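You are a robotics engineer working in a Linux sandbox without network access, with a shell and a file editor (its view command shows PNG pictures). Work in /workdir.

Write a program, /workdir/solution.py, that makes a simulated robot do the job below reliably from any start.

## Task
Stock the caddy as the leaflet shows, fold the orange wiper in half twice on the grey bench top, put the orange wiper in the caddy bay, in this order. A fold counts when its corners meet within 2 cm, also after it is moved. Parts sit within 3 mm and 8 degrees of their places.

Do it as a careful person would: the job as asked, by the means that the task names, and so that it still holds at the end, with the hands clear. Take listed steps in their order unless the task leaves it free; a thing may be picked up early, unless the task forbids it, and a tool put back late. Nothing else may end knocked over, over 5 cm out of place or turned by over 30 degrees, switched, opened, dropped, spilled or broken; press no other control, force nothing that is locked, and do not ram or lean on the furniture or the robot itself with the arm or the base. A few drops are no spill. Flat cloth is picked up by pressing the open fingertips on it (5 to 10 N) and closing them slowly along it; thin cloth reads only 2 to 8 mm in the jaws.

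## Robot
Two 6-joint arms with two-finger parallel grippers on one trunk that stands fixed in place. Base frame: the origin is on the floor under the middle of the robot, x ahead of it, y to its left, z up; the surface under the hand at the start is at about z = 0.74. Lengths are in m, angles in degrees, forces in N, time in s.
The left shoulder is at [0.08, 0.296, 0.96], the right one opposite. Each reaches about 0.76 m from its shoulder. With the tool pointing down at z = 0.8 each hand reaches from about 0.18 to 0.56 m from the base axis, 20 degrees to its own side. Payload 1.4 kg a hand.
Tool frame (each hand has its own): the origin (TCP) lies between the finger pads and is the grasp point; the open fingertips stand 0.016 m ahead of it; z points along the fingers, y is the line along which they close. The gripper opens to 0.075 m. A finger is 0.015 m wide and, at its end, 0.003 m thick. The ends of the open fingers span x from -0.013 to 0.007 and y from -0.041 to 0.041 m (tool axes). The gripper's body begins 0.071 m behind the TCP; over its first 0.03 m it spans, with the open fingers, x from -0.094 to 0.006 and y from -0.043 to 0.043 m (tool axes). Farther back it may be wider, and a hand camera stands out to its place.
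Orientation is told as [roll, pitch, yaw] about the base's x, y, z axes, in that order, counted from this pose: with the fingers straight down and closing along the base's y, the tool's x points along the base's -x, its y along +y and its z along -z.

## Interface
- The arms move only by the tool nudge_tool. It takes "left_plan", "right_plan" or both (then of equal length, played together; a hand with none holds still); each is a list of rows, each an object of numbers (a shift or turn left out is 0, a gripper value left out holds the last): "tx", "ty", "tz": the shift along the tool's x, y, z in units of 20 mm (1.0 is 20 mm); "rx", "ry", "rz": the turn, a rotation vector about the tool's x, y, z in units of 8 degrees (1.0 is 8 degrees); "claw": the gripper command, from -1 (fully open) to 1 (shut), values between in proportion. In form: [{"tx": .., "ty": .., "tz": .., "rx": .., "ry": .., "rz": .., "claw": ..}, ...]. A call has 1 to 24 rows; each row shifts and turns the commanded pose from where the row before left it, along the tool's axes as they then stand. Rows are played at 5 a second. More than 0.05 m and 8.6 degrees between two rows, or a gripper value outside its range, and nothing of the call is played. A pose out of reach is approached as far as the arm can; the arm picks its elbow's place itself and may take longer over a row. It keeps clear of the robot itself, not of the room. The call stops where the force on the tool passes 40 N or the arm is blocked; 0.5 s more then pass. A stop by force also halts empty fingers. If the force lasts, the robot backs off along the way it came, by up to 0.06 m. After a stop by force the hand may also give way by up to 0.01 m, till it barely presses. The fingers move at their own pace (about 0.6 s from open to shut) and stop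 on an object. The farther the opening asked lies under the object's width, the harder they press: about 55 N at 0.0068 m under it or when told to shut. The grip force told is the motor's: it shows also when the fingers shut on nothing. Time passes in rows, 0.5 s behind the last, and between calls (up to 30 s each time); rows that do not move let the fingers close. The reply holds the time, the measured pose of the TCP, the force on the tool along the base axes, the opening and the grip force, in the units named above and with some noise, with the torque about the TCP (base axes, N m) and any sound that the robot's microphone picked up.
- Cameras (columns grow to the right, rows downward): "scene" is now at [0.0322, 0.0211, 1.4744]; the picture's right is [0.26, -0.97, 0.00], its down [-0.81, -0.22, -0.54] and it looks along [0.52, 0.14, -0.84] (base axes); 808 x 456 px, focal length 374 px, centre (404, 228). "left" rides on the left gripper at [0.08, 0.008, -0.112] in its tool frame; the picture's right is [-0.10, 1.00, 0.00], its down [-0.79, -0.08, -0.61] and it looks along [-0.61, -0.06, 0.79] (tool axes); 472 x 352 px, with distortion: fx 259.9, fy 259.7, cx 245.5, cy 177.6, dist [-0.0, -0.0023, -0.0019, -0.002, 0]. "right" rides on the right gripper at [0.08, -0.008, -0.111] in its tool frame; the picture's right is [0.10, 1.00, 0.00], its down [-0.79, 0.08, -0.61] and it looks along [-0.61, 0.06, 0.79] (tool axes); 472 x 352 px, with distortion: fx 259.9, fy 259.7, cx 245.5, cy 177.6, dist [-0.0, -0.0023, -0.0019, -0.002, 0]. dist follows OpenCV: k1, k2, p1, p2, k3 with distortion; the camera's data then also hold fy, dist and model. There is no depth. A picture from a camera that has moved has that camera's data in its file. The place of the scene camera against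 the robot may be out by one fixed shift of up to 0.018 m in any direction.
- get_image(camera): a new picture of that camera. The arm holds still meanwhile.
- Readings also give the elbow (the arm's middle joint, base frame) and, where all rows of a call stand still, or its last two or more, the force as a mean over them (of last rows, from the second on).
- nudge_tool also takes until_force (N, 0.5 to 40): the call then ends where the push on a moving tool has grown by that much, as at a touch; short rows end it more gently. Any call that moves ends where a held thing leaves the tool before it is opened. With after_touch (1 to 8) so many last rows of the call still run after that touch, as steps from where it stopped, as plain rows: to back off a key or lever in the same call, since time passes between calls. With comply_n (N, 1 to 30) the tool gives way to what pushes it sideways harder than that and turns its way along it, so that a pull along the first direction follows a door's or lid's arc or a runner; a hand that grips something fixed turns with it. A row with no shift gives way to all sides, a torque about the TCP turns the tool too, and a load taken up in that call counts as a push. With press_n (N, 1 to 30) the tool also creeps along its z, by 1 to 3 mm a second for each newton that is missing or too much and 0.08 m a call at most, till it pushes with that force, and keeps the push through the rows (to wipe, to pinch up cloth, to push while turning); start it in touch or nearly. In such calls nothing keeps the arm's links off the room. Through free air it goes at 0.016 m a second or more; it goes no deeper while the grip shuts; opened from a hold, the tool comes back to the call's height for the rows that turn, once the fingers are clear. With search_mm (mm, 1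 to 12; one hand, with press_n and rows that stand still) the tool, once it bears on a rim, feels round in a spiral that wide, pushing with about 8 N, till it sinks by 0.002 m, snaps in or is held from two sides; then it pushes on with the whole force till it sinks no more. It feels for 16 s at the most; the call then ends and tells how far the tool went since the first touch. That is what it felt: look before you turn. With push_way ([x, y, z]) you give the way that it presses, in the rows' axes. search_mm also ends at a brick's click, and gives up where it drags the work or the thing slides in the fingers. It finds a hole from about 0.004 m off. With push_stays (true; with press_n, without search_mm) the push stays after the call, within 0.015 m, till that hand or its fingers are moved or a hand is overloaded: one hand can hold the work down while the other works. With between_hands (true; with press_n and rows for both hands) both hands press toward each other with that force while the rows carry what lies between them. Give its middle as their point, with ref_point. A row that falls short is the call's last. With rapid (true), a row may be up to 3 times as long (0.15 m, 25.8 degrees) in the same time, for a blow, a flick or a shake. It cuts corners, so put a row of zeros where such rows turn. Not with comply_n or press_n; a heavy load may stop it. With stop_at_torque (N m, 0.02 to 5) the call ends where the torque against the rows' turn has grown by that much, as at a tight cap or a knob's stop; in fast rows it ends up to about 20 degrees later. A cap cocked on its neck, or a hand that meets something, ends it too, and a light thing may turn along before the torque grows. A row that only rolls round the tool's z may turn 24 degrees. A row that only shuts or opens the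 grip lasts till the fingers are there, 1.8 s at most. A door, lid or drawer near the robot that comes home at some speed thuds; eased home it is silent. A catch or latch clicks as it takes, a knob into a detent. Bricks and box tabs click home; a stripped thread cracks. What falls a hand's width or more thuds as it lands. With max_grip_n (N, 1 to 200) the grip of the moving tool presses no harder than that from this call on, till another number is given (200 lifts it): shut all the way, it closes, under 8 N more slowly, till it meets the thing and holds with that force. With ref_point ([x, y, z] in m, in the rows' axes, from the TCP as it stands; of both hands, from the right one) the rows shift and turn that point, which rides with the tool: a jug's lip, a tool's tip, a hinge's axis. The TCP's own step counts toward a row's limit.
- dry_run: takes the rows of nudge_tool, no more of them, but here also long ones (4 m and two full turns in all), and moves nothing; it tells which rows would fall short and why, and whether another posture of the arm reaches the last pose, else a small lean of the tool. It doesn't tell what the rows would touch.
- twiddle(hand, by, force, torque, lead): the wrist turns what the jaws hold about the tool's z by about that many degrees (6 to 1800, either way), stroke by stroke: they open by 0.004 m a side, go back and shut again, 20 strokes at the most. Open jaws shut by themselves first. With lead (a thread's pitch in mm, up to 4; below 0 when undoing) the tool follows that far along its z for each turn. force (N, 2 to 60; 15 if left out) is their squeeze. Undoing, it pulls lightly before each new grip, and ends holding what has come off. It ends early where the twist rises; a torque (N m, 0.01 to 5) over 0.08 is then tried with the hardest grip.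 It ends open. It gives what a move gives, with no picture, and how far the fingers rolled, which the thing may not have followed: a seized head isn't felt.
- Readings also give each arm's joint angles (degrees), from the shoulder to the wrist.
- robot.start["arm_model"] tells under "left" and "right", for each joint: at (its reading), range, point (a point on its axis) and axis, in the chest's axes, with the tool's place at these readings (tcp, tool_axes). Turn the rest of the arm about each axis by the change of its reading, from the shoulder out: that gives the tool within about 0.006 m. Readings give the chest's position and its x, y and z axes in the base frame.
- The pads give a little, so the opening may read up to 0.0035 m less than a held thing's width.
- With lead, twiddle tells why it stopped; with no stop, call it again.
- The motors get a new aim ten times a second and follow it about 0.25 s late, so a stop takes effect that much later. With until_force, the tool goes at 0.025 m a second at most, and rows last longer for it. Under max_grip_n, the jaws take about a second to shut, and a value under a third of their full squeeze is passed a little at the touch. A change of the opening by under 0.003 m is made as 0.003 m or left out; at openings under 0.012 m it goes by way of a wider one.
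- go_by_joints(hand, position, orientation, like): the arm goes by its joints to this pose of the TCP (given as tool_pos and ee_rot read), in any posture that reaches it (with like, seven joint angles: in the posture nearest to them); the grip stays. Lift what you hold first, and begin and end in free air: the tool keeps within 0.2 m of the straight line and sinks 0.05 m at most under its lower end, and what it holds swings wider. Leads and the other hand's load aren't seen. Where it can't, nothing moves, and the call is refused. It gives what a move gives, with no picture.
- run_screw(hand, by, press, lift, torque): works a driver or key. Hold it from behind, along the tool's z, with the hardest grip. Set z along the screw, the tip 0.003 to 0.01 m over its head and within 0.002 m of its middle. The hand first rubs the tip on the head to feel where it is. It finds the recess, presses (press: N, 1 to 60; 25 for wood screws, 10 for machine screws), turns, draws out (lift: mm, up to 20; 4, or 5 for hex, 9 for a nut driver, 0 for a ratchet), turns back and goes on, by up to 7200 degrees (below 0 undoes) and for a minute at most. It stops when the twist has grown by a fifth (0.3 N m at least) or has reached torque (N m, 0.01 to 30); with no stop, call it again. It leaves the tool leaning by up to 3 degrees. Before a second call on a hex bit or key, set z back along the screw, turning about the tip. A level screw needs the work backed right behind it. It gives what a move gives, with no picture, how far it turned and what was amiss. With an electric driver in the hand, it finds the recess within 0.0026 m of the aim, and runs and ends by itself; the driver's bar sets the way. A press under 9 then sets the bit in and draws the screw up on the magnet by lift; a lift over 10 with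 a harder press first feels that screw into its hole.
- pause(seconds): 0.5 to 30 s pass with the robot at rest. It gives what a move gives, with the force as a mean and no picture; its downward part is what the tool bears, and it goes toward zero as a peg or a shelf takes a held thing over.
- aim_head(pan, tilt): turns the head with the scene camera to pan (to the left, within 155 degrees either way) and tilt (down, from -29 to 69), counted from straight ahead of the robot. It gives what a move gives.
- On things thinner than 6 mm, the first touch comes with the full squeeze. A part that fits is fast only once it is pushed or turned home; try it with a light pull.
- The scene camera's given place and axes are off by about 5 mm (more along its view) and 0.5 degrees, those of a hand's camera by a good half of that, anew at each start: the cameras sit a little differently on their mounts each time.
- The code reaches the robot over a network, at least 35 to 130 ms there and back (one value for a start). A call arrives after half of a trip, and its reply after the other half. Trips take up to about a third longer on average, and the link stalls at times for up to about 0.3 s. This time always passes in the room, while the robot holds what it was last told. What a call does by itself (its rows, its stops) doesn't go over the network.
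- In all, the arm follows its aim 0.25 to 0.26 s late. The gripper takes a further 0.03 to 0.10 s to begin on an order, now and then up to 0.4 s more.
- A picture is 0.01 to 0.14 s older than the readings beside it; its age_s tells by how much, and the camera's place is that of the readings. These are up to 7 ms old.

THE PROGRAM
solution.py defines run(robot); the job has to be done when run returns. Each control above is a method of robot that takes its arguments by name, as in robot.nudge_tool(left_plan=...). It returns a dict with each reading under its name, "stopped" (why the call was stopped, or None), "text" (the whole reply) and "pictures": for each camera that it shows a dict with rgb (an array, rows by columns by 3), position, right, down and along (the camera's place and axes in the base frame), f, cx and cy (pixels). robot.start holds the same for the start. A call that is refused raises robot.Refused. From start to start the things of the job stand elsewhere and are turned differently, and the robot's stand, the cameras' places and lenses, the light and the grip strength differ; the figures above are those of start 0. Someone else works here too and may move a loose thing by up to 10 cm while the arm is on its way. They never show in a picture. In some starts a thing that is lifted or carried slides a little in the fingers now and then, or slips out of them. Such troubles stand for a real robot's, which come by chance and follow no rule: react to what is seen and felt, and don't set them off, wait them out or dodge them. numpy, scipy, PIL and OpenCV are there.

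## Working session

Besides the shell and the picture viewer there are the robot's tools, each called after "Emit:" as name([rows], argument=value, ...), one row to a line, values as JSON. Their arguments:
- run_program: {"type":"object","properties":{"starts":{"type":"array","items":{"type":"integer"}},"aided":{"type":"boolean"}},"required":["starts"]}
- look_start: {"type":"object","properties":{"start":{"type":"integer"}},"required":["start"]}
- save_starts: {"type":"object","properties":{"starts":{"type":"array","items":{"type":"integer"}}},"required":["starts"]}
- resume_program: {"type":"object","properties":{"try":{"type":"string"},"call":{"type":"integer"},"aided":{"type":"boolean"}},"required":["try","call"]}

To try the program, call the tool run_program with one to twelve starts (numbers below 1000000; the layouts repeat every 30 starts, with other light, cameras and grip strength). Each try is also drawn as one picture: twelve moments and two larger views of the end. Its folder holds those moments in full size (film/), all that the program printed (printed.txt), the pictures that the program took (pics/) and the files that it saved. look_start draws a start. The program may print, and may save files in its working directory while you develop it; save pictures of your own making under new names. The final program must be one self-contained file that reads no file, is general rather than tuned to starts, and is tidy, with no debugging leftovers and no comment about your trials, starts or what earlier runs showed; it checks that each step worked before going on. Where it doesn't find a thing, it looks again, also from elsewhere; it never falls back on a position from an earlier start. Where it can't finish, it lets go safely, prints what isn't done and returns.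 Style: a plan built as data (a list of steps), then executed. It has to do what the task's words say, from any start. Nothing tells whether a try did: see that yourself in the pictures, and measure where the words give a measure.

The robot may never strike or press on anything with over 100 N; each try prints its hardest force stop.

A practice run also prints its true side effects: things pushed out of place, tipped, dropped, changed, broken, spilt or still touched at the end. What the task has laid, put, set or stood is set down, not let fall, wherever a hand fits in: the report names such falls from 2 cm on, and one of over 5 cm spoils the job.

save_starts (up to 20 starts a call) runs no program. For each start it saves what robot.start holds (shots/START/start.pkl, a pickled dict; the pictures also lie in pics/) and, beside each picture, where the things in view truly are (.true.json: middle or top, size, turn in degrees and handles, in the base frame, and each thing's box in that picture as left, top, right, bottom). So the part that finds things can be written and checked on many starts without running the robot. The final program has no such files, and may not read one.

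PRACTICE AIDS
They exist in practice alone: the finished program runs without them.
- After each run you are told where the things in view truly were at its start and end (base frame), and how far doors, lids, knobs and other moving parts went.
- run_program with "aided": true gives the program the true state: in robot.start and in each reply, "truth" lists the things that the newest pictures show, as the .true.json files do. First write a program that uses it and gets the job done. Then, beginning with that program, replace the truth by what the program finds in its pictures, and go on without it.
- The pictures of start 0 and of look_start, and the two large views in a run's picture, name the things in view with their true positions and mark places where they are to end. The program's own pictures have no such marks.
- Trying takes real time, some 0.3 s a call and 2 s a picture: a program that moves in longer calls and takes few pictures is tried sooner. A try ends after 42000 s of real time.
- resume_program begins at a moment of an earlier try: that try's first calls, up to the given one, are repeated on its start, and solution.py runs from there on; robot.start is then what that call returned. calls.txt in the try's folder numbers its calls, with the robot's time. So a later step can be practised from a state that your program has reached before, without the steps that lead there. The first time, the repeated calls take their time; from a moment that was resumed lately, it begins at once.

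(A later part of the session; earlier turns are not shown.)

Emit:
run_program(starts=[25,10,0], aided=true)

```text
start 25: the program ran to its end; ended at 10 s after 5 calls; force stops 0; side effects: none; picture: runs/031_start25/film.png
truly, at the start (base frame, m): oil bottle middle [0.507, 0.265, 0.784], turned -85.0 degrees; spirit bottle middle [0.41, 0.229, 0.778], turned -69.0 degrees; grease pot middle [0.462, 0.385, 0.764], turned 4.0 degrees; polish bottle middle [0.58, 0.252, 0.774], turned -128.0 degrees; swab tube middle [0.555, 0.142, 0.78], turned 46.0 degrees; brass brush middle [0.453, 0.217, 0.781], turned -90.0 degrees; go gauge middle [0.301, 0.254, 0.773], turned -85.0 degrees; loupe middle [0.197, 0.29, 0.761], turned 62.0 degrees; no-go gauge middle [0.254, 0.328, 0.773], turned -67.0 degrees; bristle brush middle [0.225, 0.215, 0.781], turned -93.0 degrees; orange wiper middle [0.373, -0.197, 0.763], its own corners [[0.375, -0.222, 0.741], [0.304, -0.263, 0.741], [0.411, -0.177, 0.748], [0.425, -0.092, 0.741]], 23% lying open; grey bench top top [0.498, -0.16, 0.74], turned -90.0 degrees; caddy bay top [0.298, 0.055, 0.744], turned -90.0 degrees; care caddy middle [0.348, 0.055, 0.752], turned -90.0 degrees; leaflet middle [0.707, -0.02, 0.873], turned -88.0 degrees
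truly, at the end (base frame, m): oil bottle middle [0.507, 0.265, 0.784], turned -85.0 degrees; spirit bottle middle [0.41, 0.229, 0.778], turned -69.0 degrees; grease pot middle [0.462, 0.385, 0.764], turned 4.0 degrees; polish bottle middle [0.58, 0.252, 0.774], turned -128.0 degrees; swab tube middle [0.555, 0.142, 0.78], turned 46.0 degrees; brass brush middle [0.453, 0.217, 0.781], turned -90.0 degrees; go gauge middle [0.301, 0.254, 0.773], turned -85.0 degrees; loupe middle [0.197, 0.29, 0.761], turned 62.0 degrees; no-go gauge middle [0.254, 0.328, 0.773], turned -67.0 degrees; bristle brush middle [0.225, 0.215, 0.781], turned -93.0 degrees; orange wiper middle [0.373, -0.197, 0.763], its own corners [[0.375, -0.222, 0.741], [0.304, -0.263, 0.741], [0.411, -0.177, 0.748], [0.425, -0.092, 0.741]], 23% lying open; grey bench top top [0.498, -0.16, 0.74], turned -90.0 degrees; caddy bay top [0.298, 0.055, 0.744], turned -90.0 degrees; care caddy middle [0.348, 0.055, 0.752], turned -90.0 degrees; leaflet middle [0.707, -0.02, 0.873], turned -88.0 degrees

start 10: the program ran to its end; ended at 8 s after 5 calls; force stops 0; side effects: none; picture: runs/031_start10/film.png
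truly, at the start (base frame, m): oil bottle middle [0.657, 0.218, 0.784], turned -141.0 degrees; spirit bottle middle [0.432, 0.379, 0.778], turned 60.0 degrees; grease pot middle [0.621, 0.282, 0.764], turned 175.0 degrees; polish bottle middle [0.462, 0.266, 0.774], turned -141.0 degrees; brass brush middle [0.516, 0.292, 0.781], turned -58.0 degrees; go gauge middle [0.35, 0.187, 0.773], turned -100.0 degrees; loupe middle [0.541, 0.198, 0.761], turned 136.0 degrees; no-go gauge middle [0.447, 0.313, 0.773], turned -69.0 degrees; bristle brush middle [0.448, 0.192, 0.781], turned -62.0 degrees; orange wiper middle [0.545, -0.233, 0.762], its own corners [[0.55, -0.249, 0.741], [0.5, -0.331, 0.749], [0.569, -0.22, 0.741], [0.552, -0.126, 0.741]], 21% lying open; grey bench top top [0.648, -0.16, 0.74], turned -90.0 degrees; caddy bay top [0.448, 0.055, 0.744], turned -90.0 degrees; care caddy middle [0.498, 0.055, 0.752], turned -90.0 degrees
truly, at the end (base frame, m): oil bottle middle [0.657, 0.218, 0.784], turned -141.0 degrees; spirit bottle middle [0.432, 0.379, 0.778], turned 60.0 degrees; grease pot middle [0.621, 0.282, 0.764], turned 175.0 degrees; polish bottle middle [0.462, 0.266, 0.774], turned -141.0 degrees; brass brush middle [0.516, 0.292, 0.781], turned -58.0 degrees; go gauge middle [0.35, 0.187, 0.773], turned -100.0 degrees; loupe middle [0.541, 0.198, 0.761], turned 136.0 degrees; no-go gauge middle [0.447, 0.313, 0.773], turned -69.0 degrees; bristle brush middle [0.448, 0.192, 0.781], turned -62.0 degrees; orange wiper middle [0.545, -0.233, 0.762], its own corners [[0.55, -0.249, 0.741], [0.5, -0.331, 0.749], [0.569, -0.22, 0.741], [0.552, -0.126, 0.741]], 21% lying open; grey bench top top [0.648, -0.16, 0.74], turned -90.0 degrees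; caddy bay top [0.448, 0.055, 0.744], turned -90.0 degrees; care caddy middle [0.498, 0.055, 0.752], turned -90.0 degrees; leaflet middle [0.847, 0.124, 0.873], turned -88.0 degrees

start 0: the program ran to its end; ended at 10 s after 5 calls; force stops 0; side effects: none; picture: runs/031_start0/film.png
truly, at the start (base frame, m): spirit bottle middle [0.304, 0.44, 0.778], turned 89.0 degrees; grease pot middle [0.709, 0.355, 0.764], turned -65.0 degrees; polish bottle middle [0.298, 0.344, 0.774], turned 88.0 degrees; swab tube middle [0.407, 0.429, 0.78], turned 78.0 degrees; brass brush middle [0.587, 0.288, 0.781], turned -69.0 degrees; go gauge middle [0.465, 0.403, 0.773], turned -94.0 degrees; loupe middle [0.537, 0.34, 0.761], turned -34.0 degrees; no-go gauge middle [0.393, 0.343, 0.773], turned -64.0 degrees; bristle brush middle [0.352, 0.333, 0.781], turned -68.0 degrees; orange wiper middle [0.424, -0.151, 0.764], its own corners [[0.425, -0.152, 0.741], [0.429, -0.251, 0.747], [0.478, -0.137, 0.753], [0.371, -0.069, 0.741]], 18% lying open; grey bench top top [0.598, -0.06, 0.74], turned -90.0 degrees; caddy bay top [0.398, 0.155, 0.744], turned -90.0 degrees; care caddy middle [0.448, 0.155, 0.752], turned -90.0 degrees
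truly, at the end (base frame, m): oil bottle middle [0.612, 0.344, 0.784], turned -157.0 degrees; spirit bottle middle [0.304, 0.44, 0.778], turned 89.0 degrees; grease pot middle [0.709, 0.355, 0.764], turned -65.0 degrees; polish bottle middle [0.298, 0.344, 0.774], turned 88.0 degrees; swab tube middle [0.407, 0.429, 0.78], turned 78.0 degrees; brass brush middle [0.587, 0.288, 0.781], turned -69.0 degrees; go gauge middle [0.465, 0.403, 0.773], turned -94.0 degrees; loupe middle [0.537, 0.34, 0.761], turned -34.0 degrees; no-go gauge middle [0.393, 0.343, 0.773], turned -64.0 degrees; bristle brush middle [0.352, 0.333, 0.781], turned -68.0 degrees; orange wiper middle [0.424, -0.151, 0.764], its own corners [[0.425, -0.152, 0.741], [0.429, -0.251, 0.747], [0.478, -0.137, 0.753], [0.371, -0.069, 0.741]], 18% lying open; grey bench top top [0.598, -0.06, 0.74], turned -90.0 degrees; caddy bay top [0.398, 0.155, 0.744], turned -90.0 degrees; care caddy middle [0.448, 0.155, 0.752], turned -90.0 degrees; leaflet middle [0.758, 0.01, 0.873], turned -88.0 degrees
```

```bash
cd /workdir; cat runs/031_start0/log.txt | tail -14
```

```text
[5s c3 t4.3] left 2248 [ -19.7607  -11.5686   50.0652    0.2992   41.592  -105.9732] [ 49.2196  53.6511 141.421   75.954  138.408  105.9732]
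[5s c3 t4.3] track left 9 0.0
[10s c5 t10.1] Traceback (most recent call last):
  File "solution.py", line 1609, in run
    try: _run(Rec(robot))
         ~~~~^^^^^^^^^^^^
  File "solution.py", line 1602, in run
    out.append(dict(h=h,n=v.n,read=v.read,given=v.given,cmd=rig.arms[h].command,q=_D.last[h+'_joint angles'],camera=s and s.camera,spread=s and s.spread,marks=s and s.marks))
                                                                                  ~~~~~~~^^^^^^^^^^^^^^^^^^^
KeyError: 'left_joint angles'
```

```bash
cd /workdir/dev; sed -i "s/before=joints_at(h,rig.arms\[h\].read)/q=_D.last[h+'_joint angles']/; s/q=_D.last\[h+'_joint angles'\],camera/q=q,camera/" e4.py; python3 build.py e4.py
```

```text
(no output)
```

Emit:
run_program(starts=[25,10], aided=true)

```text
start 25: the program ran to its end; ended at 199 s after 127 calls; force stops 0; side effects: none; picture: runs/032_start25/film.png
truly, at the start (base frame, m): oil bottle middle [0.507, 0.265, 0.784], turned -85.0 degrees; spirit bottle middle [0.41, 0.229, 0.778], turned -69.0 degrees; grease pot middle [0.462, 0.385, 0.764], turned 4.0 degrees; polish bottle middle [0.58, 0.252, 0.774], turned -128.0 degrees; swab tube middle [0.555, 0.142, 0.78], turned 46.0 degrees; brass brush middle [0.453, 0.217, 0.781], turned -90.0 degrees; go gauge middle [0.301, 0.254, 0.773], turned -85.0 degrees; loupe middle [0.197, 0.29, 0.761], turned 62.0 degrees; no-go gauge middle [0.254, 0.328, 0.773], turned -67.0 degrees; bristle brush middle [0.225, 0.215, 0.781], turned -93.0 degrees; orange wiper middle [0.373, -0.197, 0.763], its own corners [[0.375, -0.222, 0.741], [0.304, -0.263, 0.741], [0.411, -0.177, 0.748], [0.425, -0.092, 0.741]], 23% lying open; grey bench top top [0.498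, -0.16, 0.74], turned -90.0 degrees; caddy bay top [0.298, 0.055, 0.744], turned -90.0 degrees; care caddy middle [0.348, 0.055, 0.752], turned -90.0 degrees; leaflet middle [0.707, -0.02, 0.873], turned -88.0 degrees
truly, at the end (base frame, m): oil bottle middle [0.507, 0.265, 0.784], turned -85.0 degrees; spirit bottle middle [0.41, 0.229, 0.778], turned -69.0 degrees; grease pot middle [0.462, 0.385, 0.764], turned 4.0 degrees; polish bottle middle [0.58, 0.252, 0.774], turned -128.0 degrees; swab tube middle [0.555, 0.142, 0.78], turned 46.0 degrees; brass brush middle [0.453, 0.217, 0.781], turned -90.0 degrees; go gauge middle [0.301, 0.254, 0.773], turned -85.0 degrees; loupe middle [0.197, 0.29, 0.761], turned 62.0 degrees; no-go gauge middle [0.254, 0.328, 0.773], turned -67.0 degrees; bristle brush middle [0.225, 0.215, 0.781], turned -93.0 degrees; orange wiper middle [0.373, -0.197, 0.763], its own corners [[0.375, -0.222, 0.741], [0.304, -0.263, 0.741], [0.411, -0.177, 0.748], [0.425, -0.092, 0.741]], 23% lying open; grey bench top top [0.498, -0.16, 0.74], turned -90.0 degrees; caddy bay top [0.298, 0.055, 0.744], turned -90.0 degrees

start 10: the program ran to its end; ended at 192 s after 126 calls; force stops 0; side effects: none; picture: runs/032_start10/film.png
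truly, at the start (base frame, m): oil bottle middle [0.657, 0.218, 0.784], turned -141.0 degrees; spirit bottle middle [0.432, 0.379, 0.778], turned 60.0 degrees; grease pot middle [0.621, 0.282, 0.764], turned 175.0 degrees; polish bottle middle [0.462, 0.266, 0.774], turned -141.0 degrees; brass brush middle [0.516, 0.292, 0.781], turned -58.0 degrees; go gauge middle [0.35, 0.187, 0.773], turned -100.0 degrees; loupe middle [0.541, 0.198, 0.761], turned 136.0 degrees; no-go gauge middle [0.447, 0.313, 0.773], turned -69.0 degrees; bristle brush middle [0.448, 0.192, 0.781], turned -62.0 degrees; orange wiper middle [0.545, -0.233, 0.762], its own corners [[0.55, -0.249, 0.741], [0.5, -0.331, 0.749], [0.569, -0.22, 0.741], [0.552, -0.126, 0.741]], 21% lying open; grey bench top top [0.648, -0.16, 0.74], turned -90.0 degrees; caddy bay top [0.448, 0.055, 0.744], turned -90.0 degrees; care caddy middle [0.498, 0.055, 0.752], turned -90.0 degrees
truly, at the end (base frame, m): oil bottle middle [0.657, 0.218, 0.784], turned -141.0 degrees; spirit bottle middle [0.432, 0.379, 0.778], turned 60.0 degrees; grease pot middle [0.621, 0.282, 0.764], turned 175.0 degrees; polish bottle middle [0.462, 0.266, 0.774], turned -141.0 degrees; swab tube middle [0.716, 0.376, 0.78], turned 49.0 degrees; brass brush middle [0.516, 0.292, 0.781], turned -58.0 degrees; go gauge middle [0.35, 0.187, 0.773], turned -100.0 degrees; loupe middle [0.541, 0.198, 0.761], turned 136.0 degrees; no-go gauge middle [0.447, 0.313, 0.773], turned -69.0 degrees; bristle brush middle [0.448, 0.192, 0.781], turned -62.0 degrees; orange wiper middle [0.545, -0.233, 0.762], its own corners [[0.55, -0.249, 0.741], [0.5, -0.331, 0.749], [0.569, -0.22, 0.741], [0.552, -0.126, 0.741]], 21% lying open; grey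 bench top top [0.648, -0.16, 0.74], turned -90.0 degrees; caddy bay top [0.448, 0.055, 0.744], turned -90.0 degrees
```

```bash
cd /workdir; cat runs/032_start*/log.txt | grep -v track | cut -c1-250
```

```text
[4s c3 t3.3] left 1238 [  -4.2763    8.4879   49.6079    4.7434   45.8307 -105.7752] [ 51.4422  53.8811 122.6257  73.4269 134.1693 105.7752]
[82s c64 t95.8] left [253, 252, 243, 210, 162, 251, 166, 197, 171, 247, 253, 252, 236, 241, 242, 220, 217, 186, 227, 239, 235, 248, 208, 202, 252, 209, 204, 218, 248, 249]
[86s c65 t100.7] right 698 [   8.4629   20.1316   50.2866    8.4743   50.2799 -105.6332] [ 58.1467  55.2691 108.1299  64.5843 129.7201 105.6332]
[165s c125 t187.9] right [252, 184, 170, 155, 235, 175, 199, 202, 229, 241, 245, 214, 223, 241, 188, 165, 160, 252, 225, 251, 229, 178, 254, 152, 171, 235, 242, 224, 222, 250]
[5s c3 t3.6] left 2382 [  -7.7888  -24.0742   49.8214    0.7642   41.5857 -105.9152] [ 69.5879  52.098  149.31    75.9507 138.4143 105.9152]
[86s c64 t97.3] left [253, 252, 184, 203, 220, 229, 255, 252, 236, 233, 237, 251, 249, 187, 232, 193, 187, 255, 234, 211, 173, 194, 254, 210, 250, 201, 209, 204, 220, 249]
[90s c65 t102.5] right 1638 [  10.7395   -4.7425   49.5906    1.0579   41.9796 -105.8642] [ 72.6062  51.9655 135.9334  75.9989 138.0204 105.8642]
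[175s c126 t194.2] right [229, 253, 243, 251, 243, 239, 245, 184, 230, 230, 242, 197, 223, 241, 252, 252, 240, 194, 238, 252, 232, 250, 236, 239, 205, 232, 250, 250, 200, 237]
```

```bash
cd /workdir/dev; cat > fit3.py <<'E'
from lib import *
import pickle,glob
np.set_printoptions(precision=2,suppress=True,linewidth=220)
def chain(h,q):
    P=arm_points(h,q); T=pose_at(h,q); s=SIDE[h]; across=level(90-s*q[0]); along=unit(P[3]-P[2])
    A=[-s*UP,across,across,across,None,None]
    # numeric axes
    for j in (4,5):
        d=np.zeros(6); d[j]=1e-3; A[j]=unit(Rotation.from_matrix(pose_at(h,q+d)[:3,:3]@T[:3,:3].T).as_rotvec())
    return np.array([P[0]*[0,0,1]+arm_root(h)*[1,1,0],P[0],P[1],P[2],P[3],P[3]]),np.array(A),T
def load(run):
    d=pickle.load(open(glob.glob(f'../runs/{run}/s*_wide.pkl')[0],'rb')); c=d['truth']['care caddy']['centre']; cad=caddy_pose(c[0],c[1],0)
    for o in d['out']:
        h=o['h']; q=joints_at(h,o['read']); o['qq']=q; P,A,T=chain(h,q); o['P'],o['A']=P,A
        o['dq']=joints_at(h,o['cmd'])-q
        R=T[:3,:3]; m=[(1.2,(P[1]+P[2])/2,1),(1.0,(P[2]+P[3])/2,2),(0.4,P[4],3),(0.35,P[4]+0.0*R[:,2],4),(0.6,P[4]+0.07*R[:,2]+0.005*R[:,0],5)]
        o['tau']=np.array([sum(np.cross(c-P[j],[0,0,-9.81*w])@A[j] for w,c,k in m if k>=j) for j in range(6)])
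        o['y']=six_of(between(o['given'],cad@o['camera'])); o['W']=np.linalg.inv(np.linalg.cholesky(o['spread']+np.diag(np.repeat([0.0003,np.radians(0.05)],3)**2)))
    return d['out']
def design(o,terms):
    G=o['given']; Rg=G[:3,:3]
    rot=lambda a,p:np.r_[np.cross(a,G[:3,3]-p)@Rg,a@Rg]*np.pi/180
    tr=lambda a:np.r_[a@Rg,0,0,0]*1e-3
    J=[rot(a,p) for a,p in zip(o['A'],o['P'])]; C={}
    for j in range(6): C[f'q{j}']=(J[j],3)
    for k in range(3): C[f'cp{k}']=(np.eye(6)[k]*1e-3,3); C[f'cr{k}']=(np.eye(6)[3+k]*np.pi/180,.4)
    for k in range(2): C[f'cad{k}']=(tr(np.eye(3)[k]),0.4)
    for t in terms:
        if t[0]=='s': C[t]=(J[int(t[1])]*o['tau'][int(t[1])],5)
        if t[0]=='b': C[t]=(J[int(t[1])]*np.tanh(o['tau'][int(t[1])]/.03),2)
        if t[0]=='f': C[t]=(J[int(t[1])]*np.tanh(o['dq'][int(t[1])]/.2),2)
        if t[0]=='g': C[t]=(J[int(t[1])]*(o['qq'][int(t[1])]-[30,20,90,40,90,0][int(t[1])])/100,5)
        if t[0]=='r': C[t]=(tr(np.eye(3)[int(t[1])]),10)
        if t[0]=='t': C[t]=(rot(np.eye(3)[int(t[1])],o['P'][0]),2)
        if t[0]=='l': j=int(t[1]); C[t]=(tr(unit(o['P'][j+1]-o['P'][j])),5)
        if t[0]=='m': C[t]=(tr(o['A'][1]),5)
        if t[0]=='x': j=int(t[1]); C[t]=(rot(np.cross(o['A'][j],o['A'][j+1]),o['P'][j+1]),2)
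    return C
def fit(S,terms):
    Cs=[design(o,terms) for o in S]; names=list(Cs[0]); pr=np.array([Cs[0][n][1] for n in names])
    Ds=[np.array([C[n][0] for n in names]).T for C in Cs]
    A=np.vstack([o['W']@D for o,D in zip(S,Ds)]); y=np.concatenate([o['W']@o['y'] for o in S])
    x=np.linalg.lstsq(np.vstack([A,np.diag(1/pr)]),np.r_[y,0*pr],rcond=None)[0]
    r=np.array([o['y']-D@x for o,D in zip(S,Ds)])*np.repeat([1e3,180/np.pi],3)
    return np.sqrt(np.mean((A@x-y)**2)),r,dict(zip(names,x))
ALL=['s1','s2','s3','s4','s5','b1','b2','b3','b4','b5']+[f'f{j}' for j in range(6)]+[f'g{j}' for j in range(6)]+['r0','r1','r2','t0','t1','l1','l2','l3','m','x3','x4','x0']
if __name__=='__main__':
  for run in ('032_start25','032_start10'):
    O=load(run)
    for h in SIDE:
        S=[o for o in O if o['h']==h]; T=['s1','s3']; c,r,x=fit(S,T); print(run,h,round(c,2),r.std(0))
        for _ in range(5):
            b=min((t for t in ALL if t not in T),key=lambda t:fit(S,T+[t])[0]); T.append(b); c,r,x=fit(S,T); print('   +',b,round(c,2),r.std(0))
        print('   ',{k:round(float(v),2) for k,v in x.items()})
E
python3 fit3.py
```

```text
032_start25 left 1.59 [2.59 2.98 1.34 0.48 0.41 0.33]
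   + r0 1.09 [1.24 1.55 0.75 0.26 0.22 0.14]
   + f0 0.93 [1.15 1.45 0.67 0.26 0.19 0.14]
   + t1 0.78 [0.79 0.74 0.67 0.11 0.16 0.11]
   + r1 0.75 [0.65 0.8  0.65 0.12 0.14 0.11]
   + l2 0.72 [0.59 0.7  0.61 0.11 0.12 0.09]
    {'q0': 0.13, 'q1': -0.5, 'q2': 0.49, 'q3': -3.72, 'q4': 1.04, 'q5': -1.15, 'cp0': -0.64, 'cr0': 0.24, 'cp1': -0.12, 'cr1': 0.12, 'cp2': -6.76, 'cr2': 0.11, 'cad0': -0.02, 'cad1': -0.0, 's1': 0.05, 's3': 0.1, 'r0': -14.38, 'f0': -0.12, 't1': -0.5, 'r1': -2.94, 'l2': -1.51}
032_start25 right 1.72 [2.33 1.83 1.1  0.36 0.31 0.27]
   + r0 1.37 [1.96 1.99 1.13 0.37 0.3  0.23]
   + f0 1.09 [1.88 1.96 1.02 0.36 0.29 0.21]
   + t0 0.93 [1.38 1.11 0.85 0.18 0.22 0.18]
   + g3 0.91 [1.31 1.15 0.87 0.18 0.21 0.18]
   + t1 0.88 [1.2  1.08 0.81 0.17 0.19 0.15]
    {'q0': -0.42, 'q1': -0.21, 'q2': 0.66, 'q3': 2.43, 'q4': -1.99, 'q5': -3.22, 'cp0': -0.36, 'cr0': -0.2, 'cp1': 0.63, 'cr1': 0.06, 'cp2': -2.74, 'cr2': -0.05, 'cad0': 0.02, 'cad1': -0.6, 's1': 0.04, 's3': 0.72, 'r0': 11.62, 'f0': -0.16, 't0': -0.44, 'g3': 0.88, 't1': -0.38}
032_start10 left 1.64 [2.44 2.91 1.33 0.38 0.41 0.31]
   + f0 1.33 [2.83 2.95 1.09 0.42 0.45 0.34]
   + r0 1.08 [1.41 1.83 0.86 0.24 0.24 0.18]
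   + t1 0.95 [1.02 1.12 0.86 0.18 0.16 0.13]
   + b4 0.85 [0.81 0.89 0.88 0.15 0.12 0.12]
   + x3 0.81 [0.81 0.88 0.85 0.14 0.12 0.13]
    {'q0': -0.09, 'q1': 0.29, 'q2': 0.23, 'q3': -2.48, 'q4': -0.29, 'q5': -1.22, 'cp0': 0.33, 'cr0': 0.18, 'cp1': -0.48, 'cr1': 0.15, 'cp2': -5.62, 'cr2': 0.1, 'cad0': -0.02, 'cad1': 0.04, 's1': 0.03, 's3': 0.25, 'f0': -0.17, 'r0': -12.93, 't1': -1.21, 'b4': 0.18, 'x3': 0.14}
032_start10 right 1.82 [1.83 2.45 1.22 0.4  0.27 0.27]
   + f0 1.23 [1.91 2.47 1.13 0.42 0.29 0.25]
   + r0 0.85 [0.69 1.33 0.68 0.22 0.14 0.11]
   + t1 0.78 [0.75 0.88 0.51 0.13 0.14 0.09]
   + b4 0.69 [0.59 0.71 0.46 0.09 0.11 0.09]
   + r1 0.65 [0.48 0.56 0.39 0.08 0.09 0.08]
    {'q0': -0.15, 'q1': -0.56, 'q2': 0.51, 'q3': -2.76, 'q4': -0.57, 'q5': -3.11, 'cp0': 3.02, 'cr0': -0.24, 'cp1': -0.9, 'cr1': 0.17, 'cp2': 2.59, 'cr2': -0.06, 'cad0': -0.02, 'cad1': 0.0, 's1': 0.05, 's3': 0.14, 'f0': -0.18, 'r0': -11.31, 't1': -0.59, 'b4': 0.13, 'r1': 2.94}
```

```bash
cd /workdir/dev; cat > t2.py <<'E'
from fit3 import *
sets=[(run,h,[o for o in load(run) if o['h']==h]) for run in ('032_start25','032_start10') for h in SIDE]
T=['r0','r1','r2','t0','t1','f0']
def tot(T): return np.sqrt(np.mean([fit(S,T)[0]**2 for _,_,S in sets]))
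print(tot(T))
for _ in range(7):
    sc=sorted((tot(T+[t]),t) for t in ALL if t not in T); T.append(sc[0][1]); print([(t,round(c,3)) for c,t in sc[:4]])
for run,h,S in sets:
    c,r,x=fit(S,T); print(run,h,round(c,2),r.std(0)); print('   ',' '.join(f'{k}={v:.2f}' for k,v in x.items()))
E
python3 t2.py
```

```text
0.870295044305903
[('b4', np.float64(0.831)), ('s1', np.float64(0.838)), ('g1', np.float64(0.843)), ('l2', np.float64(0.846))]
[('l3', np.float64(0.79)), ('s1', np.float64(0.793)), ('g1', np.float64(0.8)), ('s2', np.float64(0.801))]
[('s1', np.float64(0.769)), ('g1', np.float64(0.77)), ('s4', np.float64(0.772)), ('l2', np.float64(0.773))]
[('x3', np.float64(0.757)), ('f4', np.float64(0.758)), ('m', np.float64(0.758)), ('s4', np.float64(0.758))]
[('s4', np.float64(0.747)), ('f4', np.float64(0.747)), ('s3', np.float64(0.749)), ('g0', np.float64(0.749))]
[('f4', np.float64(0.736)), ('s3', np.float64(0.737)), ('b5', np.float64(0.737)), ('s5', np.float64(0.737))]
[('s3', np.float64(0.726)), ('l1', np.float64(0.726)), ('b5', np.float64(0.727)), ('s5', np.float64(0.727))]
032_start25 left 0.69 [0.55 0.73 0.55 0.11 0.11 0.09]
    q0=0.20 q1=-0.18 q2=0.65 q3=-3.93 q4=1.07 q5=-1.12 cp0=-0.65 cr0=0.27 cp1=-1.31 cr1=0.11 cp2=-5.20 cr2=0.13 cad0=-0.02 cad1=-0.00 r0=-15.62 r1=-1.59 r2=1.99 t0=-0.22 t1=-0.78 f0=-0.10 b4=0.05 l3=-0.78 s1=0.05 x3=-0.04 s4=0.59 f4=0.04 s3=0.17
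032_start25 right 0.8 [1.18 1.18 0.79 0.19 0.17 0.14]
    q0=-0.34 q1=0.40 q2=-0.03 q3=3.25 q4=-2.03 q5=-3.09 cp0=-0.28 cr0=-0.12 cp1=-0.28 cr1=0.04 cp2=-0.93 cr2=-0.07 cad0=0.02 cad1=-0.00 r0=10.90 r1=-2.40 r2=-3.19 t0=0.11 t1=-1.05 f0=-0.14 b4=0.04 l3=-0.81 s1=0.05 x3=0.05 s4=1.17 f4=0.03 s3=0.45
032_start10 left 0.78 [0.92 0.94 0.76 0.14 0.14 0.11]
    q0=-0.07 q1=0.63 q2=0.28 q3=-2.81 q4=-0.27 q5=-1.22 cp0=0.31 cr0=0.16 cp1=-0.85 cr1=0.15 cp2=-5.41 cr2=0.11 cad0=-0.02 cad1=0.00 r0=-13.93 r1=0.68 r2=3.51 t0=-0.04 t1=-1.20 f0=-0.20 b4=0.22 l3=1.21 s1=0.02 x3=0.13 s4=-0.50 f4=-0.06 s3=0.38
032_start10 right 0.62 [0.43 0.59 0.39 0.08 0.08 0.07]
    q0=-0.13 q1=-0.16 q2=0.47 q3=-2.90 q4=-0.55 q5=-3.13 cp0=3.04 cr0=-0.24 cp1=-1.42 cr1=0.17 cp2=3.34 cr2=-0.07 cad0=-0.02 cad1=0.00 r0=-12.01 r1=2.27 r2=1.17 t0=0.17 t1=-0.81 f0=-0.21 b4=0.12 l3=0.18 s1=0.05 x3=-0.02 s4=0.44 f4=-0.05 s3=0.26
```

```bash
cd /workdir/dev; cat > t2.py <<'E'
from fit3 import *
sets=[(run,h,[o for o in load(run) if o['h']==h]) for run in ('032_start25','032_start10') for h in SIDE]
T=['r0','r1','r2','t0','t1','f0','b4','s1','s3','s4']
def at(h,pose,x):
    q=joints_at(h,pose); P,A,Tt=chain(h,q); R=Tt[:3,:3]
    m=[(1.2,(P[1]+P[2])/2,1),(1.0,(P[2]+P[3])/2,2),(0.4,P[4],3),(0.35,P[4]+0.0*R[:,2],4),(0.6,P[4]+0.07*R[:,2]+0.005*R[:,0],5)]
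    o=dict(h=h,qq=q,P=P,A=A,dq=np.zeros(6),given=pose_of(pose[:3,3]),tau=np.array([sum(np.cross(c-P[j],[0,0,-9.81*w])@A[j] for w,c,k in m if k>=j) for j in range(6)]))
    C=design(o,T); return sum(C[n][0]*x[n] for n in C if n[0]!='c')*np.repeat([1e3,180/np.pi],3)
for run,h,S in sets:
    c,r,x=fit(S,T); print(run,h,round(c,2),r.std(0)); print('   ',' '.join(f'{k}={v:.2f}' for k,v in x.items()))
    for p in ([0.31,0.27,0.96],[0.4,0.3,0.8],[0.4,0.1,0.8],[0.4,0.0,0.76]):
        print('      ',p,at(h,tool_pose(np.array(p)*[1,SIDE[h],1],0,0),x))
    if h=='right' and '25' in run: print(np.c_[r,[o['qq'] for o in S],[o['dq'] for o in S]][np.argsort(-np.abs(r[:,:2]).max(1))[:6]])
E
python3 t2.py
```

```text
032_start25 left 0.7 [0.57 0.7  0.56 0.1  0.11 0.09]
    q0=0.17 q1=-0.26 q2=0.69 q3=-3.96 q4=1.04 q5=-1.11 cp0=-0.69 cr0=0.26 cp1=-1.24 cr1=0.12 cp2=-5.33 cr2=0.13 cad0=-0.03 cad1=-0.00 r0=-15.72 r1=-1.71 r2=2.63 t0=-0.20 t1=-0.77 f0=-0.11 b4=0.07 s1=0.06 s3=0.24 s4=0.24
       [0.31, 0.27, 0.96] [-2.09  0.06  0.32  0.52 -4.1  -1.28]
       [0.4, 0.3, 0.8] [-2.03  0.61  0.96  0.85 -3.84 -1.28]
       [0.4, 0.1, 0.8] [-2.37 -5.04  0.71 -0.63 -3.93 -1.28]
       [0.4, 0.0, 0.76] [-2.98 -7.11  0.15 -1.13 -3.73 -1.28]
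032_start25 right 0.82 [1.2  1.2  0.82 0.2  0.17 0.14]
    q0=-0.31 q1=0.26 q2=0.07 q3=3.21 q4=-1.99 q5=-3.13 cp0=-0.28 cr0=-0.13 cp1=-0.26 cr1=0.05 cp2=-0.99 cr2=-0.07 cad0=0.02 cad1=-0.00 r0=11.04 r1=-2.40 r2=-2.68 t0=0.13 t1=-1.03 f0=-0.16 b4=0.04 s1=0.06 s3=0.51 s4=1.12
       [0.31, 0.27, 0.96] [-3.03 -1.82  1.92  1.71  2.98  2.82]
       [0.4, 0.3, 0.8] [-2.03 -0.48  1.5   2.12  2.98  2.82]
       [0.4, 0.1, 0.8] [-1.93 -8.67  1.16 -0.02  3.5   2.82]
       [0.4, 0.0, 0.76] [ -0.62 -12.17  -0.15  -0.91   3.46   2.82]
[[ -3.82   2.77  -2.5    0.23   0.48   0.43  18.29  34.02  73.53  75.27  50.67 -95.66  -0.04   0.84   0.02   0.03  -0.53  -0.1 ]
 [ -1.84  -3.25  -0.77  -0.56   0.22   0.38  44.66  23.13  81.4   56.48  87.15 -97.31  -0.17  -0.68   0.06  -0.19   0.06  -0.38]
 [  0.98  -2.44  -1.29  -0.38  -0.09   0.08  24.61  33.87  69.69  76.51  69.69  91.95   0.23  -0.99   0.66  -0.53   0.33   0.35]
 [  2.43   0.81  -1.09   0.21  -0.14  -0.12  16.24  29.06  89.91  47.77  51.01   4.35  -0.04   0.03   0.97  -0.6   -0.31   0.14]
 [ -0.96   2.33  -2.44   0.27   0.22   0.28  41.1   -2.24 126.85  21.95  75.42 -52.04   0.32   0.46   0.28  -0.18   0.26   0.45]
 [  0.84   1.77   0.66   0.17  -0.11  -0.19  65.5   45.15  51.89  75.3  117.29 -62.3   -0.02   0.48  -0.08  -0.05  -0.2   -0.22]]
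032_start10 left 0.83 [0.89 1.   0.8  0.14 0.13 0.11]
    q0=0.04 q1=0.96 q2=0.11 q3=-2.75 q4=-0.15 q5=-1.30 cp0=0.41 cr0=0.19 cp1=-0.98 cr1=0.13 cp2=-5.02 cr2=0.09 cad0=-0.02 cad1=0.00 r0=-13.94 r1=1.44 r2=2.83 t0=-0.16 t1=-1.26 f0=-0.17 b4=0.20 s1=0.01 s3=0.31 s4=-0.04
       [0.31, 0.27, 0.96] [-2.95  0.74  1.75 -0.45 -2.86 -1.34]
       [0.4, 0.3, 0.8] [-2.51  1.31  1.9  -0.31 -2.84 -1.34]
       [0.4, 0.1, 0.8] [-3.64 -2.08  1.56 -0.94 -2.62 -1.34]
       [0.4, 0.0, 0.76] [-4.23 -2.85  0.76 -1.14 -2.45 -1.34]
032_start10 right 0.63 [0.44 0.57 0.39 0.08 0.08 0.07]
    q0=-0.14 q1=-0.16 q2=0.50 q3=-2.92 q4=-0.57 q5=-3.10 cp0=3.02 cr0=-0.22 cp1=-1.46 cr1=0.17 cp2=3.38 cr2=-0.07 cad0=-0.02 cad1=0.00 r0=-11.99 r1=2.32 r2=1.24 t0=0.15 t1=-0.81 f0=-0.19 b4=0.11 s1=0.05 s3=0.24 s4=0.64
       [0.31, 0.27, 0.96] [-2.12  1.97  0.47  0.94 -3.08  2.96]
       [0.4, 0.3, 0.8] [-1.37  1.2   0.99  0.72 -3.    2.96]
       [0.4, 0.1, 0.8] [-2.47  4.76  1.15  1.59 -2.46  2.96]
       [0.4, 0.0, 0.76] [-2.93  5.8   0.72  1.81 -2.12  2.96]
```

```bash
cd /workdir/dev
python3 - <<'E'
import re
s=open('src/10_arm.py').read()
a=s.index('def reading_error'); b=s.index('def claw_for')
s=s[:a]+'''def reading_error(hand, read, errors, slack=0.0):
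    """The motion that takes a pose as read to the real one.

    errors holds six joint offsets and the small motion by which the arm's root is off; slack is
    where the first joint stands in its play. The other joints sag under the arm's weight.
    """
    angles = joints_at(hand, read)
    points = arm_points(hand, angles)
    out = (points - points[0]) @ level(-SIDE[hand] * angles[0])
    sag = [slack, 0.45 * out[1:].sum(), 0, 3.8 * (out[3] - out[2]), -0.2 * np.tanh((angles[4] - 90) / 15), 0]
    root = pose_of(arm_root(hand))
    real = root @ small_motion(errors[6:]) @ between(root, pose_at(hand, angles + errors[:6] + sag))
    return real @ np.linalg.inv(pose_at(hand, angles))


@dataclass
class Arm:
    """What is known of one arm: readings, last command, fitted errors."""

    hand: str
    errors: np.ndarray = field(default_factory=lambda: np.zeros(12))
    camera_error: np.ndarray = field(default_factory=lambda: np.eye(4))
    read: np.ndarray = None
    command: np.ndarray = None
    force: np.ndarray = None
    opening: float = FULL_OPENING
    slack: float = 0.0

    def take(self, reply, way=()):
        """Take over the readings after the arm has come along a way."""
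        roll, pitch, yaw = reply[f"{self.hand}_ee_rot"]
        read = tool_pose(reply[f"{self.hand}_tool_pos"], yaw, -pitch, roll)
        swings = [joints_at(self.hand, pose)[0] for pose in (read if self.read is None else self.read, *way, read)]
        swings[1:-1] = [swing for swing in swings[1:-1] if abs(swing - swings[-1]) > 0.5]
        for change in np.diff(swings):
            self.slack = np.clip(self.slack - change, -PLAY, PLAY)
        self.read = read
        self.force = np.array(reply.get(f"{self.hand}_mean force", reply[f"{self.hand}_contact_force"]))
        self.opening = reply[f"{self.hand}_opening"]

    def error_at(self, read):
        return reading_error(self.hand, read, self.errors, self.slack)

    def as_read(self, real):
        read = real
        for _ in range(3):
            read = np.linalg.solve(self.error_at(read), real)
        return read

    @property
    def pose(self):
        return self.error_at(self.read) @ self.read

    @property
    def point(self):
        return self.pose[:3, 3]


'''+s[b:]
s=s.replace("FULL_OPENING = 0.075\n","PLAY = 0.16\nFULL_OPENING = 0.075\n",1)
s=s.replace('''    def take(self, reply):
        for arm in self.arms.values():
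            arm.take(reply)
        return reply''','''    def take(self, reply, ways=None):
        for hand, arm in self.arms.items():
            arm.take(reply, (ways or {}).get(hand, ()))
        return reply''')
s=s.replace("reply = self.take(self.robot.nudge_tool(**rows, **options))","reply = self.robot.nudge_tool(**rows, **options)\n            self.take(reply, {hand: [commands[hand][k] for k in part[1:]] for hand in ways if not reply[\"stopped\"]})")
s=s.replace("view.read, view.tool, view.opening = arm.read, arm.pose, arm.opening\n            view.pose = reading_error(camera, arm.read, arm.errors) @","view.read, view.slack, view.tool, view.opening = arm.read, arm.slack, arm.pose, arm.opening\n            view.pose = arm.error_at(arm.read) @")
open('src/10_arm.py','w').write(s)
s=open('src/20_view.py').read()
s=s.replace("self.read = self.tool = self.opening = None","self.read = self.slack = self.tool = self.opening = None"); open('src/20_view.py','w').write(s)
s=open('src/30_deck.py').read()
a=s.index('def fit_arms'); b=s.index('def fit_scene_camera')
s=s[:a]+'''def fit_arms(rig, sightings, caddy):
    """Fit both arms' errors and the caddy's pose to sightings of the deck; returns that pose."""
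    usual = np.r_[np.zeros(9), np.radians([0, -0.9, 0]), np.zeros(6)]
    spread = np.r_[0.3, 0.5, 0.5, 3, 2, 3, [0.02] * 3, np.radians([0.2, 0.4, 0.01]), [0.003] * 3, np.radians([0.25] * 3)]
    wobble = np.diag(np.repeat([0.0005, np.radians(0.08)], 3) ** 2)
    weights = {hand: [np.linalg.inv(np.linalg.cholesky(each.spread + wobble)) for each in group]
               for hand, group in sightings.items()}
    tips = {hand: seen_fingertips([each.view for each in group]) for hand, group in sightings.items()}
    dbg_save('tips', tips=tips)  #dbg

    def unpack(values):
        errors = dict(zip(sightings, usual + values[3:].reshape(-1, len(usual)) * spread))
        return caddy @ caddy_pose(*(values[:3] * [0.012, 0.012, 0.5])), errors

    def misses(values):
        place, errors = unpack(values)
        terms = [values]
        for hand, group in sightings.items():
            of_arm, mount = errors[hand][:12], small_motion(errors[hand][12:])
            for each, weight in zip(group, weights[hand]):
                camera = reading_error(hand, each.view.read, of_arm, each.view.slack) @ each.view.given @ mount
                terms.append(weight @ six_of(between(place @ each.camera, camera)))
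            view = group[0].view
            pixels = view.project(carry(view.read, FINGERTIPS), view.given @ mount)
            terms.append((pixels - tips[hand]).ravel() / 0.8)
            # The readings are nearly true for an upright hand straight ahead of its shoulder.
            ahead = tool_pose(arm_root(hand) + [0.3, 0, -0.08], 0, 0)
            terms.append(((reading_error(hand, ahead, of_arm) @ ahead - ahead)[:3, 3] - [-0.002, 0, 0.001]) / 0.002)
        return np.concatenate(terms)

    fit = least_squares(misses, np.zeros(3 + len(usual) * len(sightings)), loss="soft_l1", f_scale=2.0, max_nfev=8)
    place, errors = unpack(fit.x)
    dbg('cal', round(np.sqrt(np.mean(fit.fun**2)), 2), place[:2, 3], round(heading_of(place[:3, 0]), 2), {h: np.round(np.r_[e[:6], e[6:9] * 1e3, np.degrees(e[9:11]), e[12:15] * 1e3, np.degrees(e[15:])], 1).tolist() for h, e in errors.items()})  #dbg
    for hand, values in errors.items():
        rig.arms[hand].errors, rig.arms[hand].camera_error = values[:12], small_motion(values[12:])
    return place


'''+s[b:]
a=s.index('def deck_viewpoints')
s=s[:a]+'''def park_pose(hand):
    return tool_pose([0.28, 0.29 * SIDE[hand], 1.14], 0, 55)


def deck_viewpoints(room, hand, count=11):
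    """Tool poses as unlike as can be, clear of everything, from which the hand's camera sees the deck."""
    deck = carry(room.caddy, [0.096, 0.0, DECK_Z])
    twist, lean, roll, distance, aside = np.array(list(product(
        range(-100, 101, 20), range(-15, 61, 15), (-40, -20, 0, 20, 40), (0.18, 0.23, 0.28), (-0.25, 0, 0.25)))).T
    axes = tool_axes(heading_of(deck - arm_root(hand)) + twist, lean, roll)
    sights = unit(np.einsum("nij,jn->ni", axes, [0 * aside - 0.36, aside, 0 * aside + 0.93]))
    points = deck - distance[:, None] * sights - axes @ CAMERA_PLACE
    fits = in_reach(hand, points, axes, spare=0.025, room=12) & (sights[:, 2] < -0.6)
    points, axes = points[fits], axes[fits]
    middles, radii = balls = arm_balls(hand, points, axes, FULL_OPENING)
    free = ((room.clearance(balls) > 0.05) & ((middles[..., 2] - radii).min(1) > BENCH_Z + 0.125)
            & (balls_apart(balls, balls_at(other(hand), park_pose(other(hand)))) > 0.07))
    points, axes = points[free], axes[free]
    angles = solve_arm(hand, points, axes)[0] * [2, 1.5, 1, 1.3, 1.3, 0.7]
    apart = cdist(angles, angles)
    chosen = [apart.sum(1).argmin()]
    while len(chosen) < count:
        chosen.append(apart[chosen].min(0).argmax())
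    return [pose_of(points[k], axes[k]) for k in sorted(chosen, key=lambda k: angles[k, 5])]


def calibrate(rig, room):
    """Show the deck to both hands' cameras and fit the arms; returns the caddy's pose."""
    sightings = {}
    for hand in SIDE:
        sightings[hand] = []
        for pose in deck_viewpoints(room, hand):
            travel(rig, room, {hand: pose}, height=BENCH_Z + 0.2, rest=1)
            sighting = sight_deck(rig.look(hand), room.caddy, search=50)
            if sighting and sighting.marks > 100:
                sightings[hand].append(sighting)
        travel(rig, room, {hand: park_pose(hand)}, height=BENCH_Z + 0.2)
        if len(sightings[hand]) < 6:
            raise Trouble(f"the {hand} hand's camera does not find the caddy's deck")
    return fit_arms(rig, sightings, room.caddy)


'''
open('src/30_deck.py','w').write(s)
s=open('dbg.py').read()
s=s.replace("caddy=calibrate(rig,seen)","caddy=calibrate(rig,dev_room(seen))")
s=s.replace("((cx+0.235,cy-0.36,0.7)","((cx+(0.26 if cx<0.37 else 0.235),cy-0.36,0.7)")
open('dbg.py','w').write(s)
s=open('build.py').read()
s=s.replace("    if c.get('sig'):","    if c.get('sig') and len(c['arms']['left'][0])==12:")
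open('build.py','w').write(s)
E
rm calcache.pkl; python3 build.py; cat > t2.py <<'E'
from lib import *
import pickle,glob,time
class R: pass
for run in ('032_start25','032_start10'):
    d=pickle.load(open(glob.glob(f'../runs/{run}/s*_wide.pkl')[0],'rb')); S={h:[] for h in SIDE}
    for o in d['out']:
        v=load_view(f"../runs/{run}/v{o['n']:03d}_{o['h']}.pkl"); v.slack=-0.16*np.tanh((joints_at(o['h'],o['cmd'])-joints_at(o['h'],o['read']))[0]/.15)
        S[o['h']].append(Sighting(v,o['camera'],o['spread'],o['marks']))
    print(run,d['truth']['care caddy']['centre'],d['seen'][:2,3],heading_of(d['seen'][:3,0]))
    ref=None
    for sel in (slice(None),slice(0,None,3),slice(1,None,3),slice(2,None,3)):
        rig=R(); rig.arms={h:Arm(h) for h in SIDE}; t=time.time(); cad=fit_arms(rig,{h:s[sel] for h,s in S.items()},d['seen'])
        E=np.array([between(cad,rig.arms[h].error_at(p)@p) for h,p in [('left',tool_pose([.42,-.08,.76],-90,20)),('right',tool_pose([.42,-.36,.76],-90,0)),('right',tool_pose([.42,-.22,.76],90,35))]])
        if ref is None: ref=E
        else: print('   ',round(time.time()-t,1),[np.round(six_of(between(a,b))*np.repeat([1e3,57.3],3),1).tolist() for a,b in zip(ref,E)])
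E
python3 t2.py | cut -c1-260
```

```text
032_start25 [0.348, 0.055, 0.752] [0.3587 0.0635] 0.14332365282494752
cal 0.68 [0.3497 0.0564] 0.2 {'left': [0.0, -0.1, 0.2, -3.5, 1.0, -1.0, -15.4, -1.0, 0.9, -0.1, -0.9, -0.2, -1.8, -5.2, 0.2, 0.0, 0.0], 'right': [-0.0, 0.1, 0.2, 3.2, -1.9, -3.2, 14.5, -2.1, -2.8, -0.0, -0.8, -0.1, 0.2, -1.5, -0.1, -0.0, -0.0]}
cal 0.76 [0.3486 0.0554] 0.1 {'left': [0.0, -0.1, 0.5, -3.8, 1.0, -1.2, -16.3, -2.2, 1.7, -0.2, -0.9, -0.5, -1.4, -5.0, 0.2, 0.1, 0.1], 'right': [-0.1, 0.2, 0.1, 3.3, -1.9, -3.3, 12.2, -3.3, -3.0, 0.0, -0.8, 0.0, 0.2, -1.0, -0.0, -0.0, 0.1]}
    2.9 [[-0.1, 0.2, -0.2, -0.0, -0.1, 0.0], [-0.5, -0.4, 0.2, 0.0, -0.0, -0.1], [0.4, 0.2, -0.1, -0.0, 0.0, -0.1]]
cal 0.84 [0.3475 0.0547] 0.2 {'left': [0.1, -0.1, 0.4, -3.5, 1.0, -1.1, -16.0, -2.6, -1.7, -0.3, -1.1, -0.9, 1.0, -6.0, 0.4, 0.2, 0.1], 'right': [-0.0, 0.1, 0.5, 3.0, -2.0, -3.3, 13.4, -3.1, -2.6, -0.0, -0.9, 0.2, 0.7, -2.1, -0.1, -0.0, -0.0]}
    2.8 [[0.3, 1.0, 0.9, -0.1, -0.0, 0.1], [1.1, 0.0, 0.2, 0.0, 0.1, -0.0], [-0.5, 0.1, 0.5, -0.0, -0.0, -0.0]]
cal 1.05 [0.353  0.0591] 0.15 {'left': [0.0, -0.1, -0.1, -3.4, 1.1, -1.1, -13.3, 2.3, 0.4, -0.0, -0.9, -0.1, -2.2, -3.5, 0.1, 0.0, 0.0], 'right': [-0.0, 0.1, 0.1, 3.3, -1.9, -3.4, 17.5, -0.1, -3.2, -0.0, -0.9, -0.0, 0.2, -0.6, 0.0, 0.0, -0.0]}
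    2.5 [[0.4, -0.2, -0.6, -0.2, 0.0, 0.0], [-0.6, 0.2, -0.3, -0.0, -0.1, -0.3], [0.3, -0.5, -0.5, -0.0, 0.1, -0.3]]
032_start10 [0.498, 0.055, 0.752] [0.5127 0.0586] 1.1304906081162898
cal 0.72 [0.4878 0.0546] 0.11 {'left': [-0.1, 0.0, 0.4, -2.5, -0.2, -1.3, -22.7, -0.8, -0.0, -0.1, -1.1, 0.4, -0.2, -5.9, 0.2, 0.1, 0.1], 'right': [-0.1, -0.1, 0.5, -3.0, -0.6, -3.3, -22.1, 0.9, 1.4, 0.1, -0.7, 3.5, -1.4, 3.5, -0.2, 0.0, 0.1]}
cal 0.78 [0.4982 0.0549] 0.27 {'left': [-0.1, -0.1, 0.1, -2.1, -0.1, -1.2, -12.4, -0.8, -1.5, -0.0, -1.1, 0.7, -0.5, -5.7, 0.1, 0.1, 0.1], 'right': [0.1, -0.1, 0.1, -2.7, -0.7, -3.2, -11.5, -0.7, -0.1, 0.1, -0.8, 3.3, -1.4, 3.8, -0.2, 0.0, -0.0]}
    2.8 [[-0.1, -0.2, -0.6, 0.0, 0.1, 0.0], [-0.9, 0.6, 0.2, -0.1, -0.0, 0.1], [0.6, -0.4, -0.0, 0.0, 0.0, 0.1]]
cal 0.76 [0.5008 0.0544] 0.37 {'left': [-0.1, 0.0, -0.0, -2.3, -0.1, -1.2, -11.3, -0.5, -0.1, 0.0, -0.9, 0.6, -0.7, -5.0, 0.2, 0.1, 0.1], 'right': [0.1, -0.2, 0.0, -2.4, -0.7, -3.1, -7.9, -0.9, -1.8, 0.0, -1.0, 3.2, -1.3, 3.7, -0.2, 0.1, 0.0]}
    2.9 [[0.3, -1.7, -0.4, 0.1, -0.0, 0.1], [-0.5, 1.2, -0.1, -0.2, -0.0, 0.3], [0.4, -1.1, 0.1, 0.1, 0.1, 0.2]]
cal 1.16 [0.5071 0.0546] 0.67 {'left': [-0.0, -0.1, 0.0, -2.4, 0.2, -0.9, -5.9, -0.2, 0.6, -0.0, -0.9, 0.9, -1.8, -3.8, 0.1, 0.0, 0.0], 'right': [0.1, -0.1, -0.0, -2.4, -0.8, -3.4, -0.7, 0.6, -1.8, 0.0, -0.9, 3.0, -0.1, 2.3, -0.1, 0.1, 0.0]}
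    2.8 [[-0.4, -2.7, -2.3, -0.2, -0.0, 0.2], [1.4, -0.2, 0.3, -0.1, 0.1, 0.3], [-0.9, -0.9, 1.6, 0.3, -0.0, 0.2]]
```

```bash
cd /workdir/dev; python3 - <<'E'
s=open('src/30_deck.py').read()
s=s.replace('''    fit = least_squares(misses, np.zeros(3 + len(usual) * len(sightings)), loss="soft_l1", f_scale=2.0, max_nfev=8)
''','''    fit = least_squares(misses, np.zeros(3 + len(usual) * len(sightings)), max_nfev=8)
    fit = least_squares(misses, fit.x, loss="soft_l1", f_scale=2.0, max_nfev=6)
''')
open('src/30_deck.py','w').write(s)
E
cat > e5.py <<'E'
def run(robot):
    rig,caddy=dev_setup(robot); dbg(_D.truth['care caddy']['centre'],six_of(rig.scene_error))
E
python3 build.py e5.py; python3 t2.py | cut -c1-60 | grep -v '^    '
```

```text
032_start25 [0.348, 0.055, 0.752] [0.3587 0.0635] 0.14332365
cal 0.63 [0.3482 0.0548] 0.16 {'left': [0.1, -0.0, 0.6, -4.0
cal 0.76 [0.3486 0.0554] 0.1 {'left': [0.0, -0.1, 0.5, -3.8,
cal 0.83 [0.3477 0.0547] 0.18 {'left': [0.1, -0.1, 0.4, -3.5
cal 0.64 [0.3479 0.0548] 0.18 {'left': [0.1, 0.0, 0.5, -3.9,
032_start10 [0.498, 0.055, 0.752] [0.5127 0.0586] 1.13049060
cal 0.61 [0.4983 0.0546] 0.12 {'left': [-0.1, 0.1, 0.3, -2.5
cal 0.69 [0.4983 0.0549] 0.13 {'left': [-0.0, -0.1, 0.3, -2.
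cal 0.66 [0.4987 0.0543] 0.1 {'left': [-0.1, 0.3, 0.1, -2.6,
cal 0.61 [0.4984 0.0546] 0.14 {'left': [-0.0, -0.3, 0.5, -2.
```

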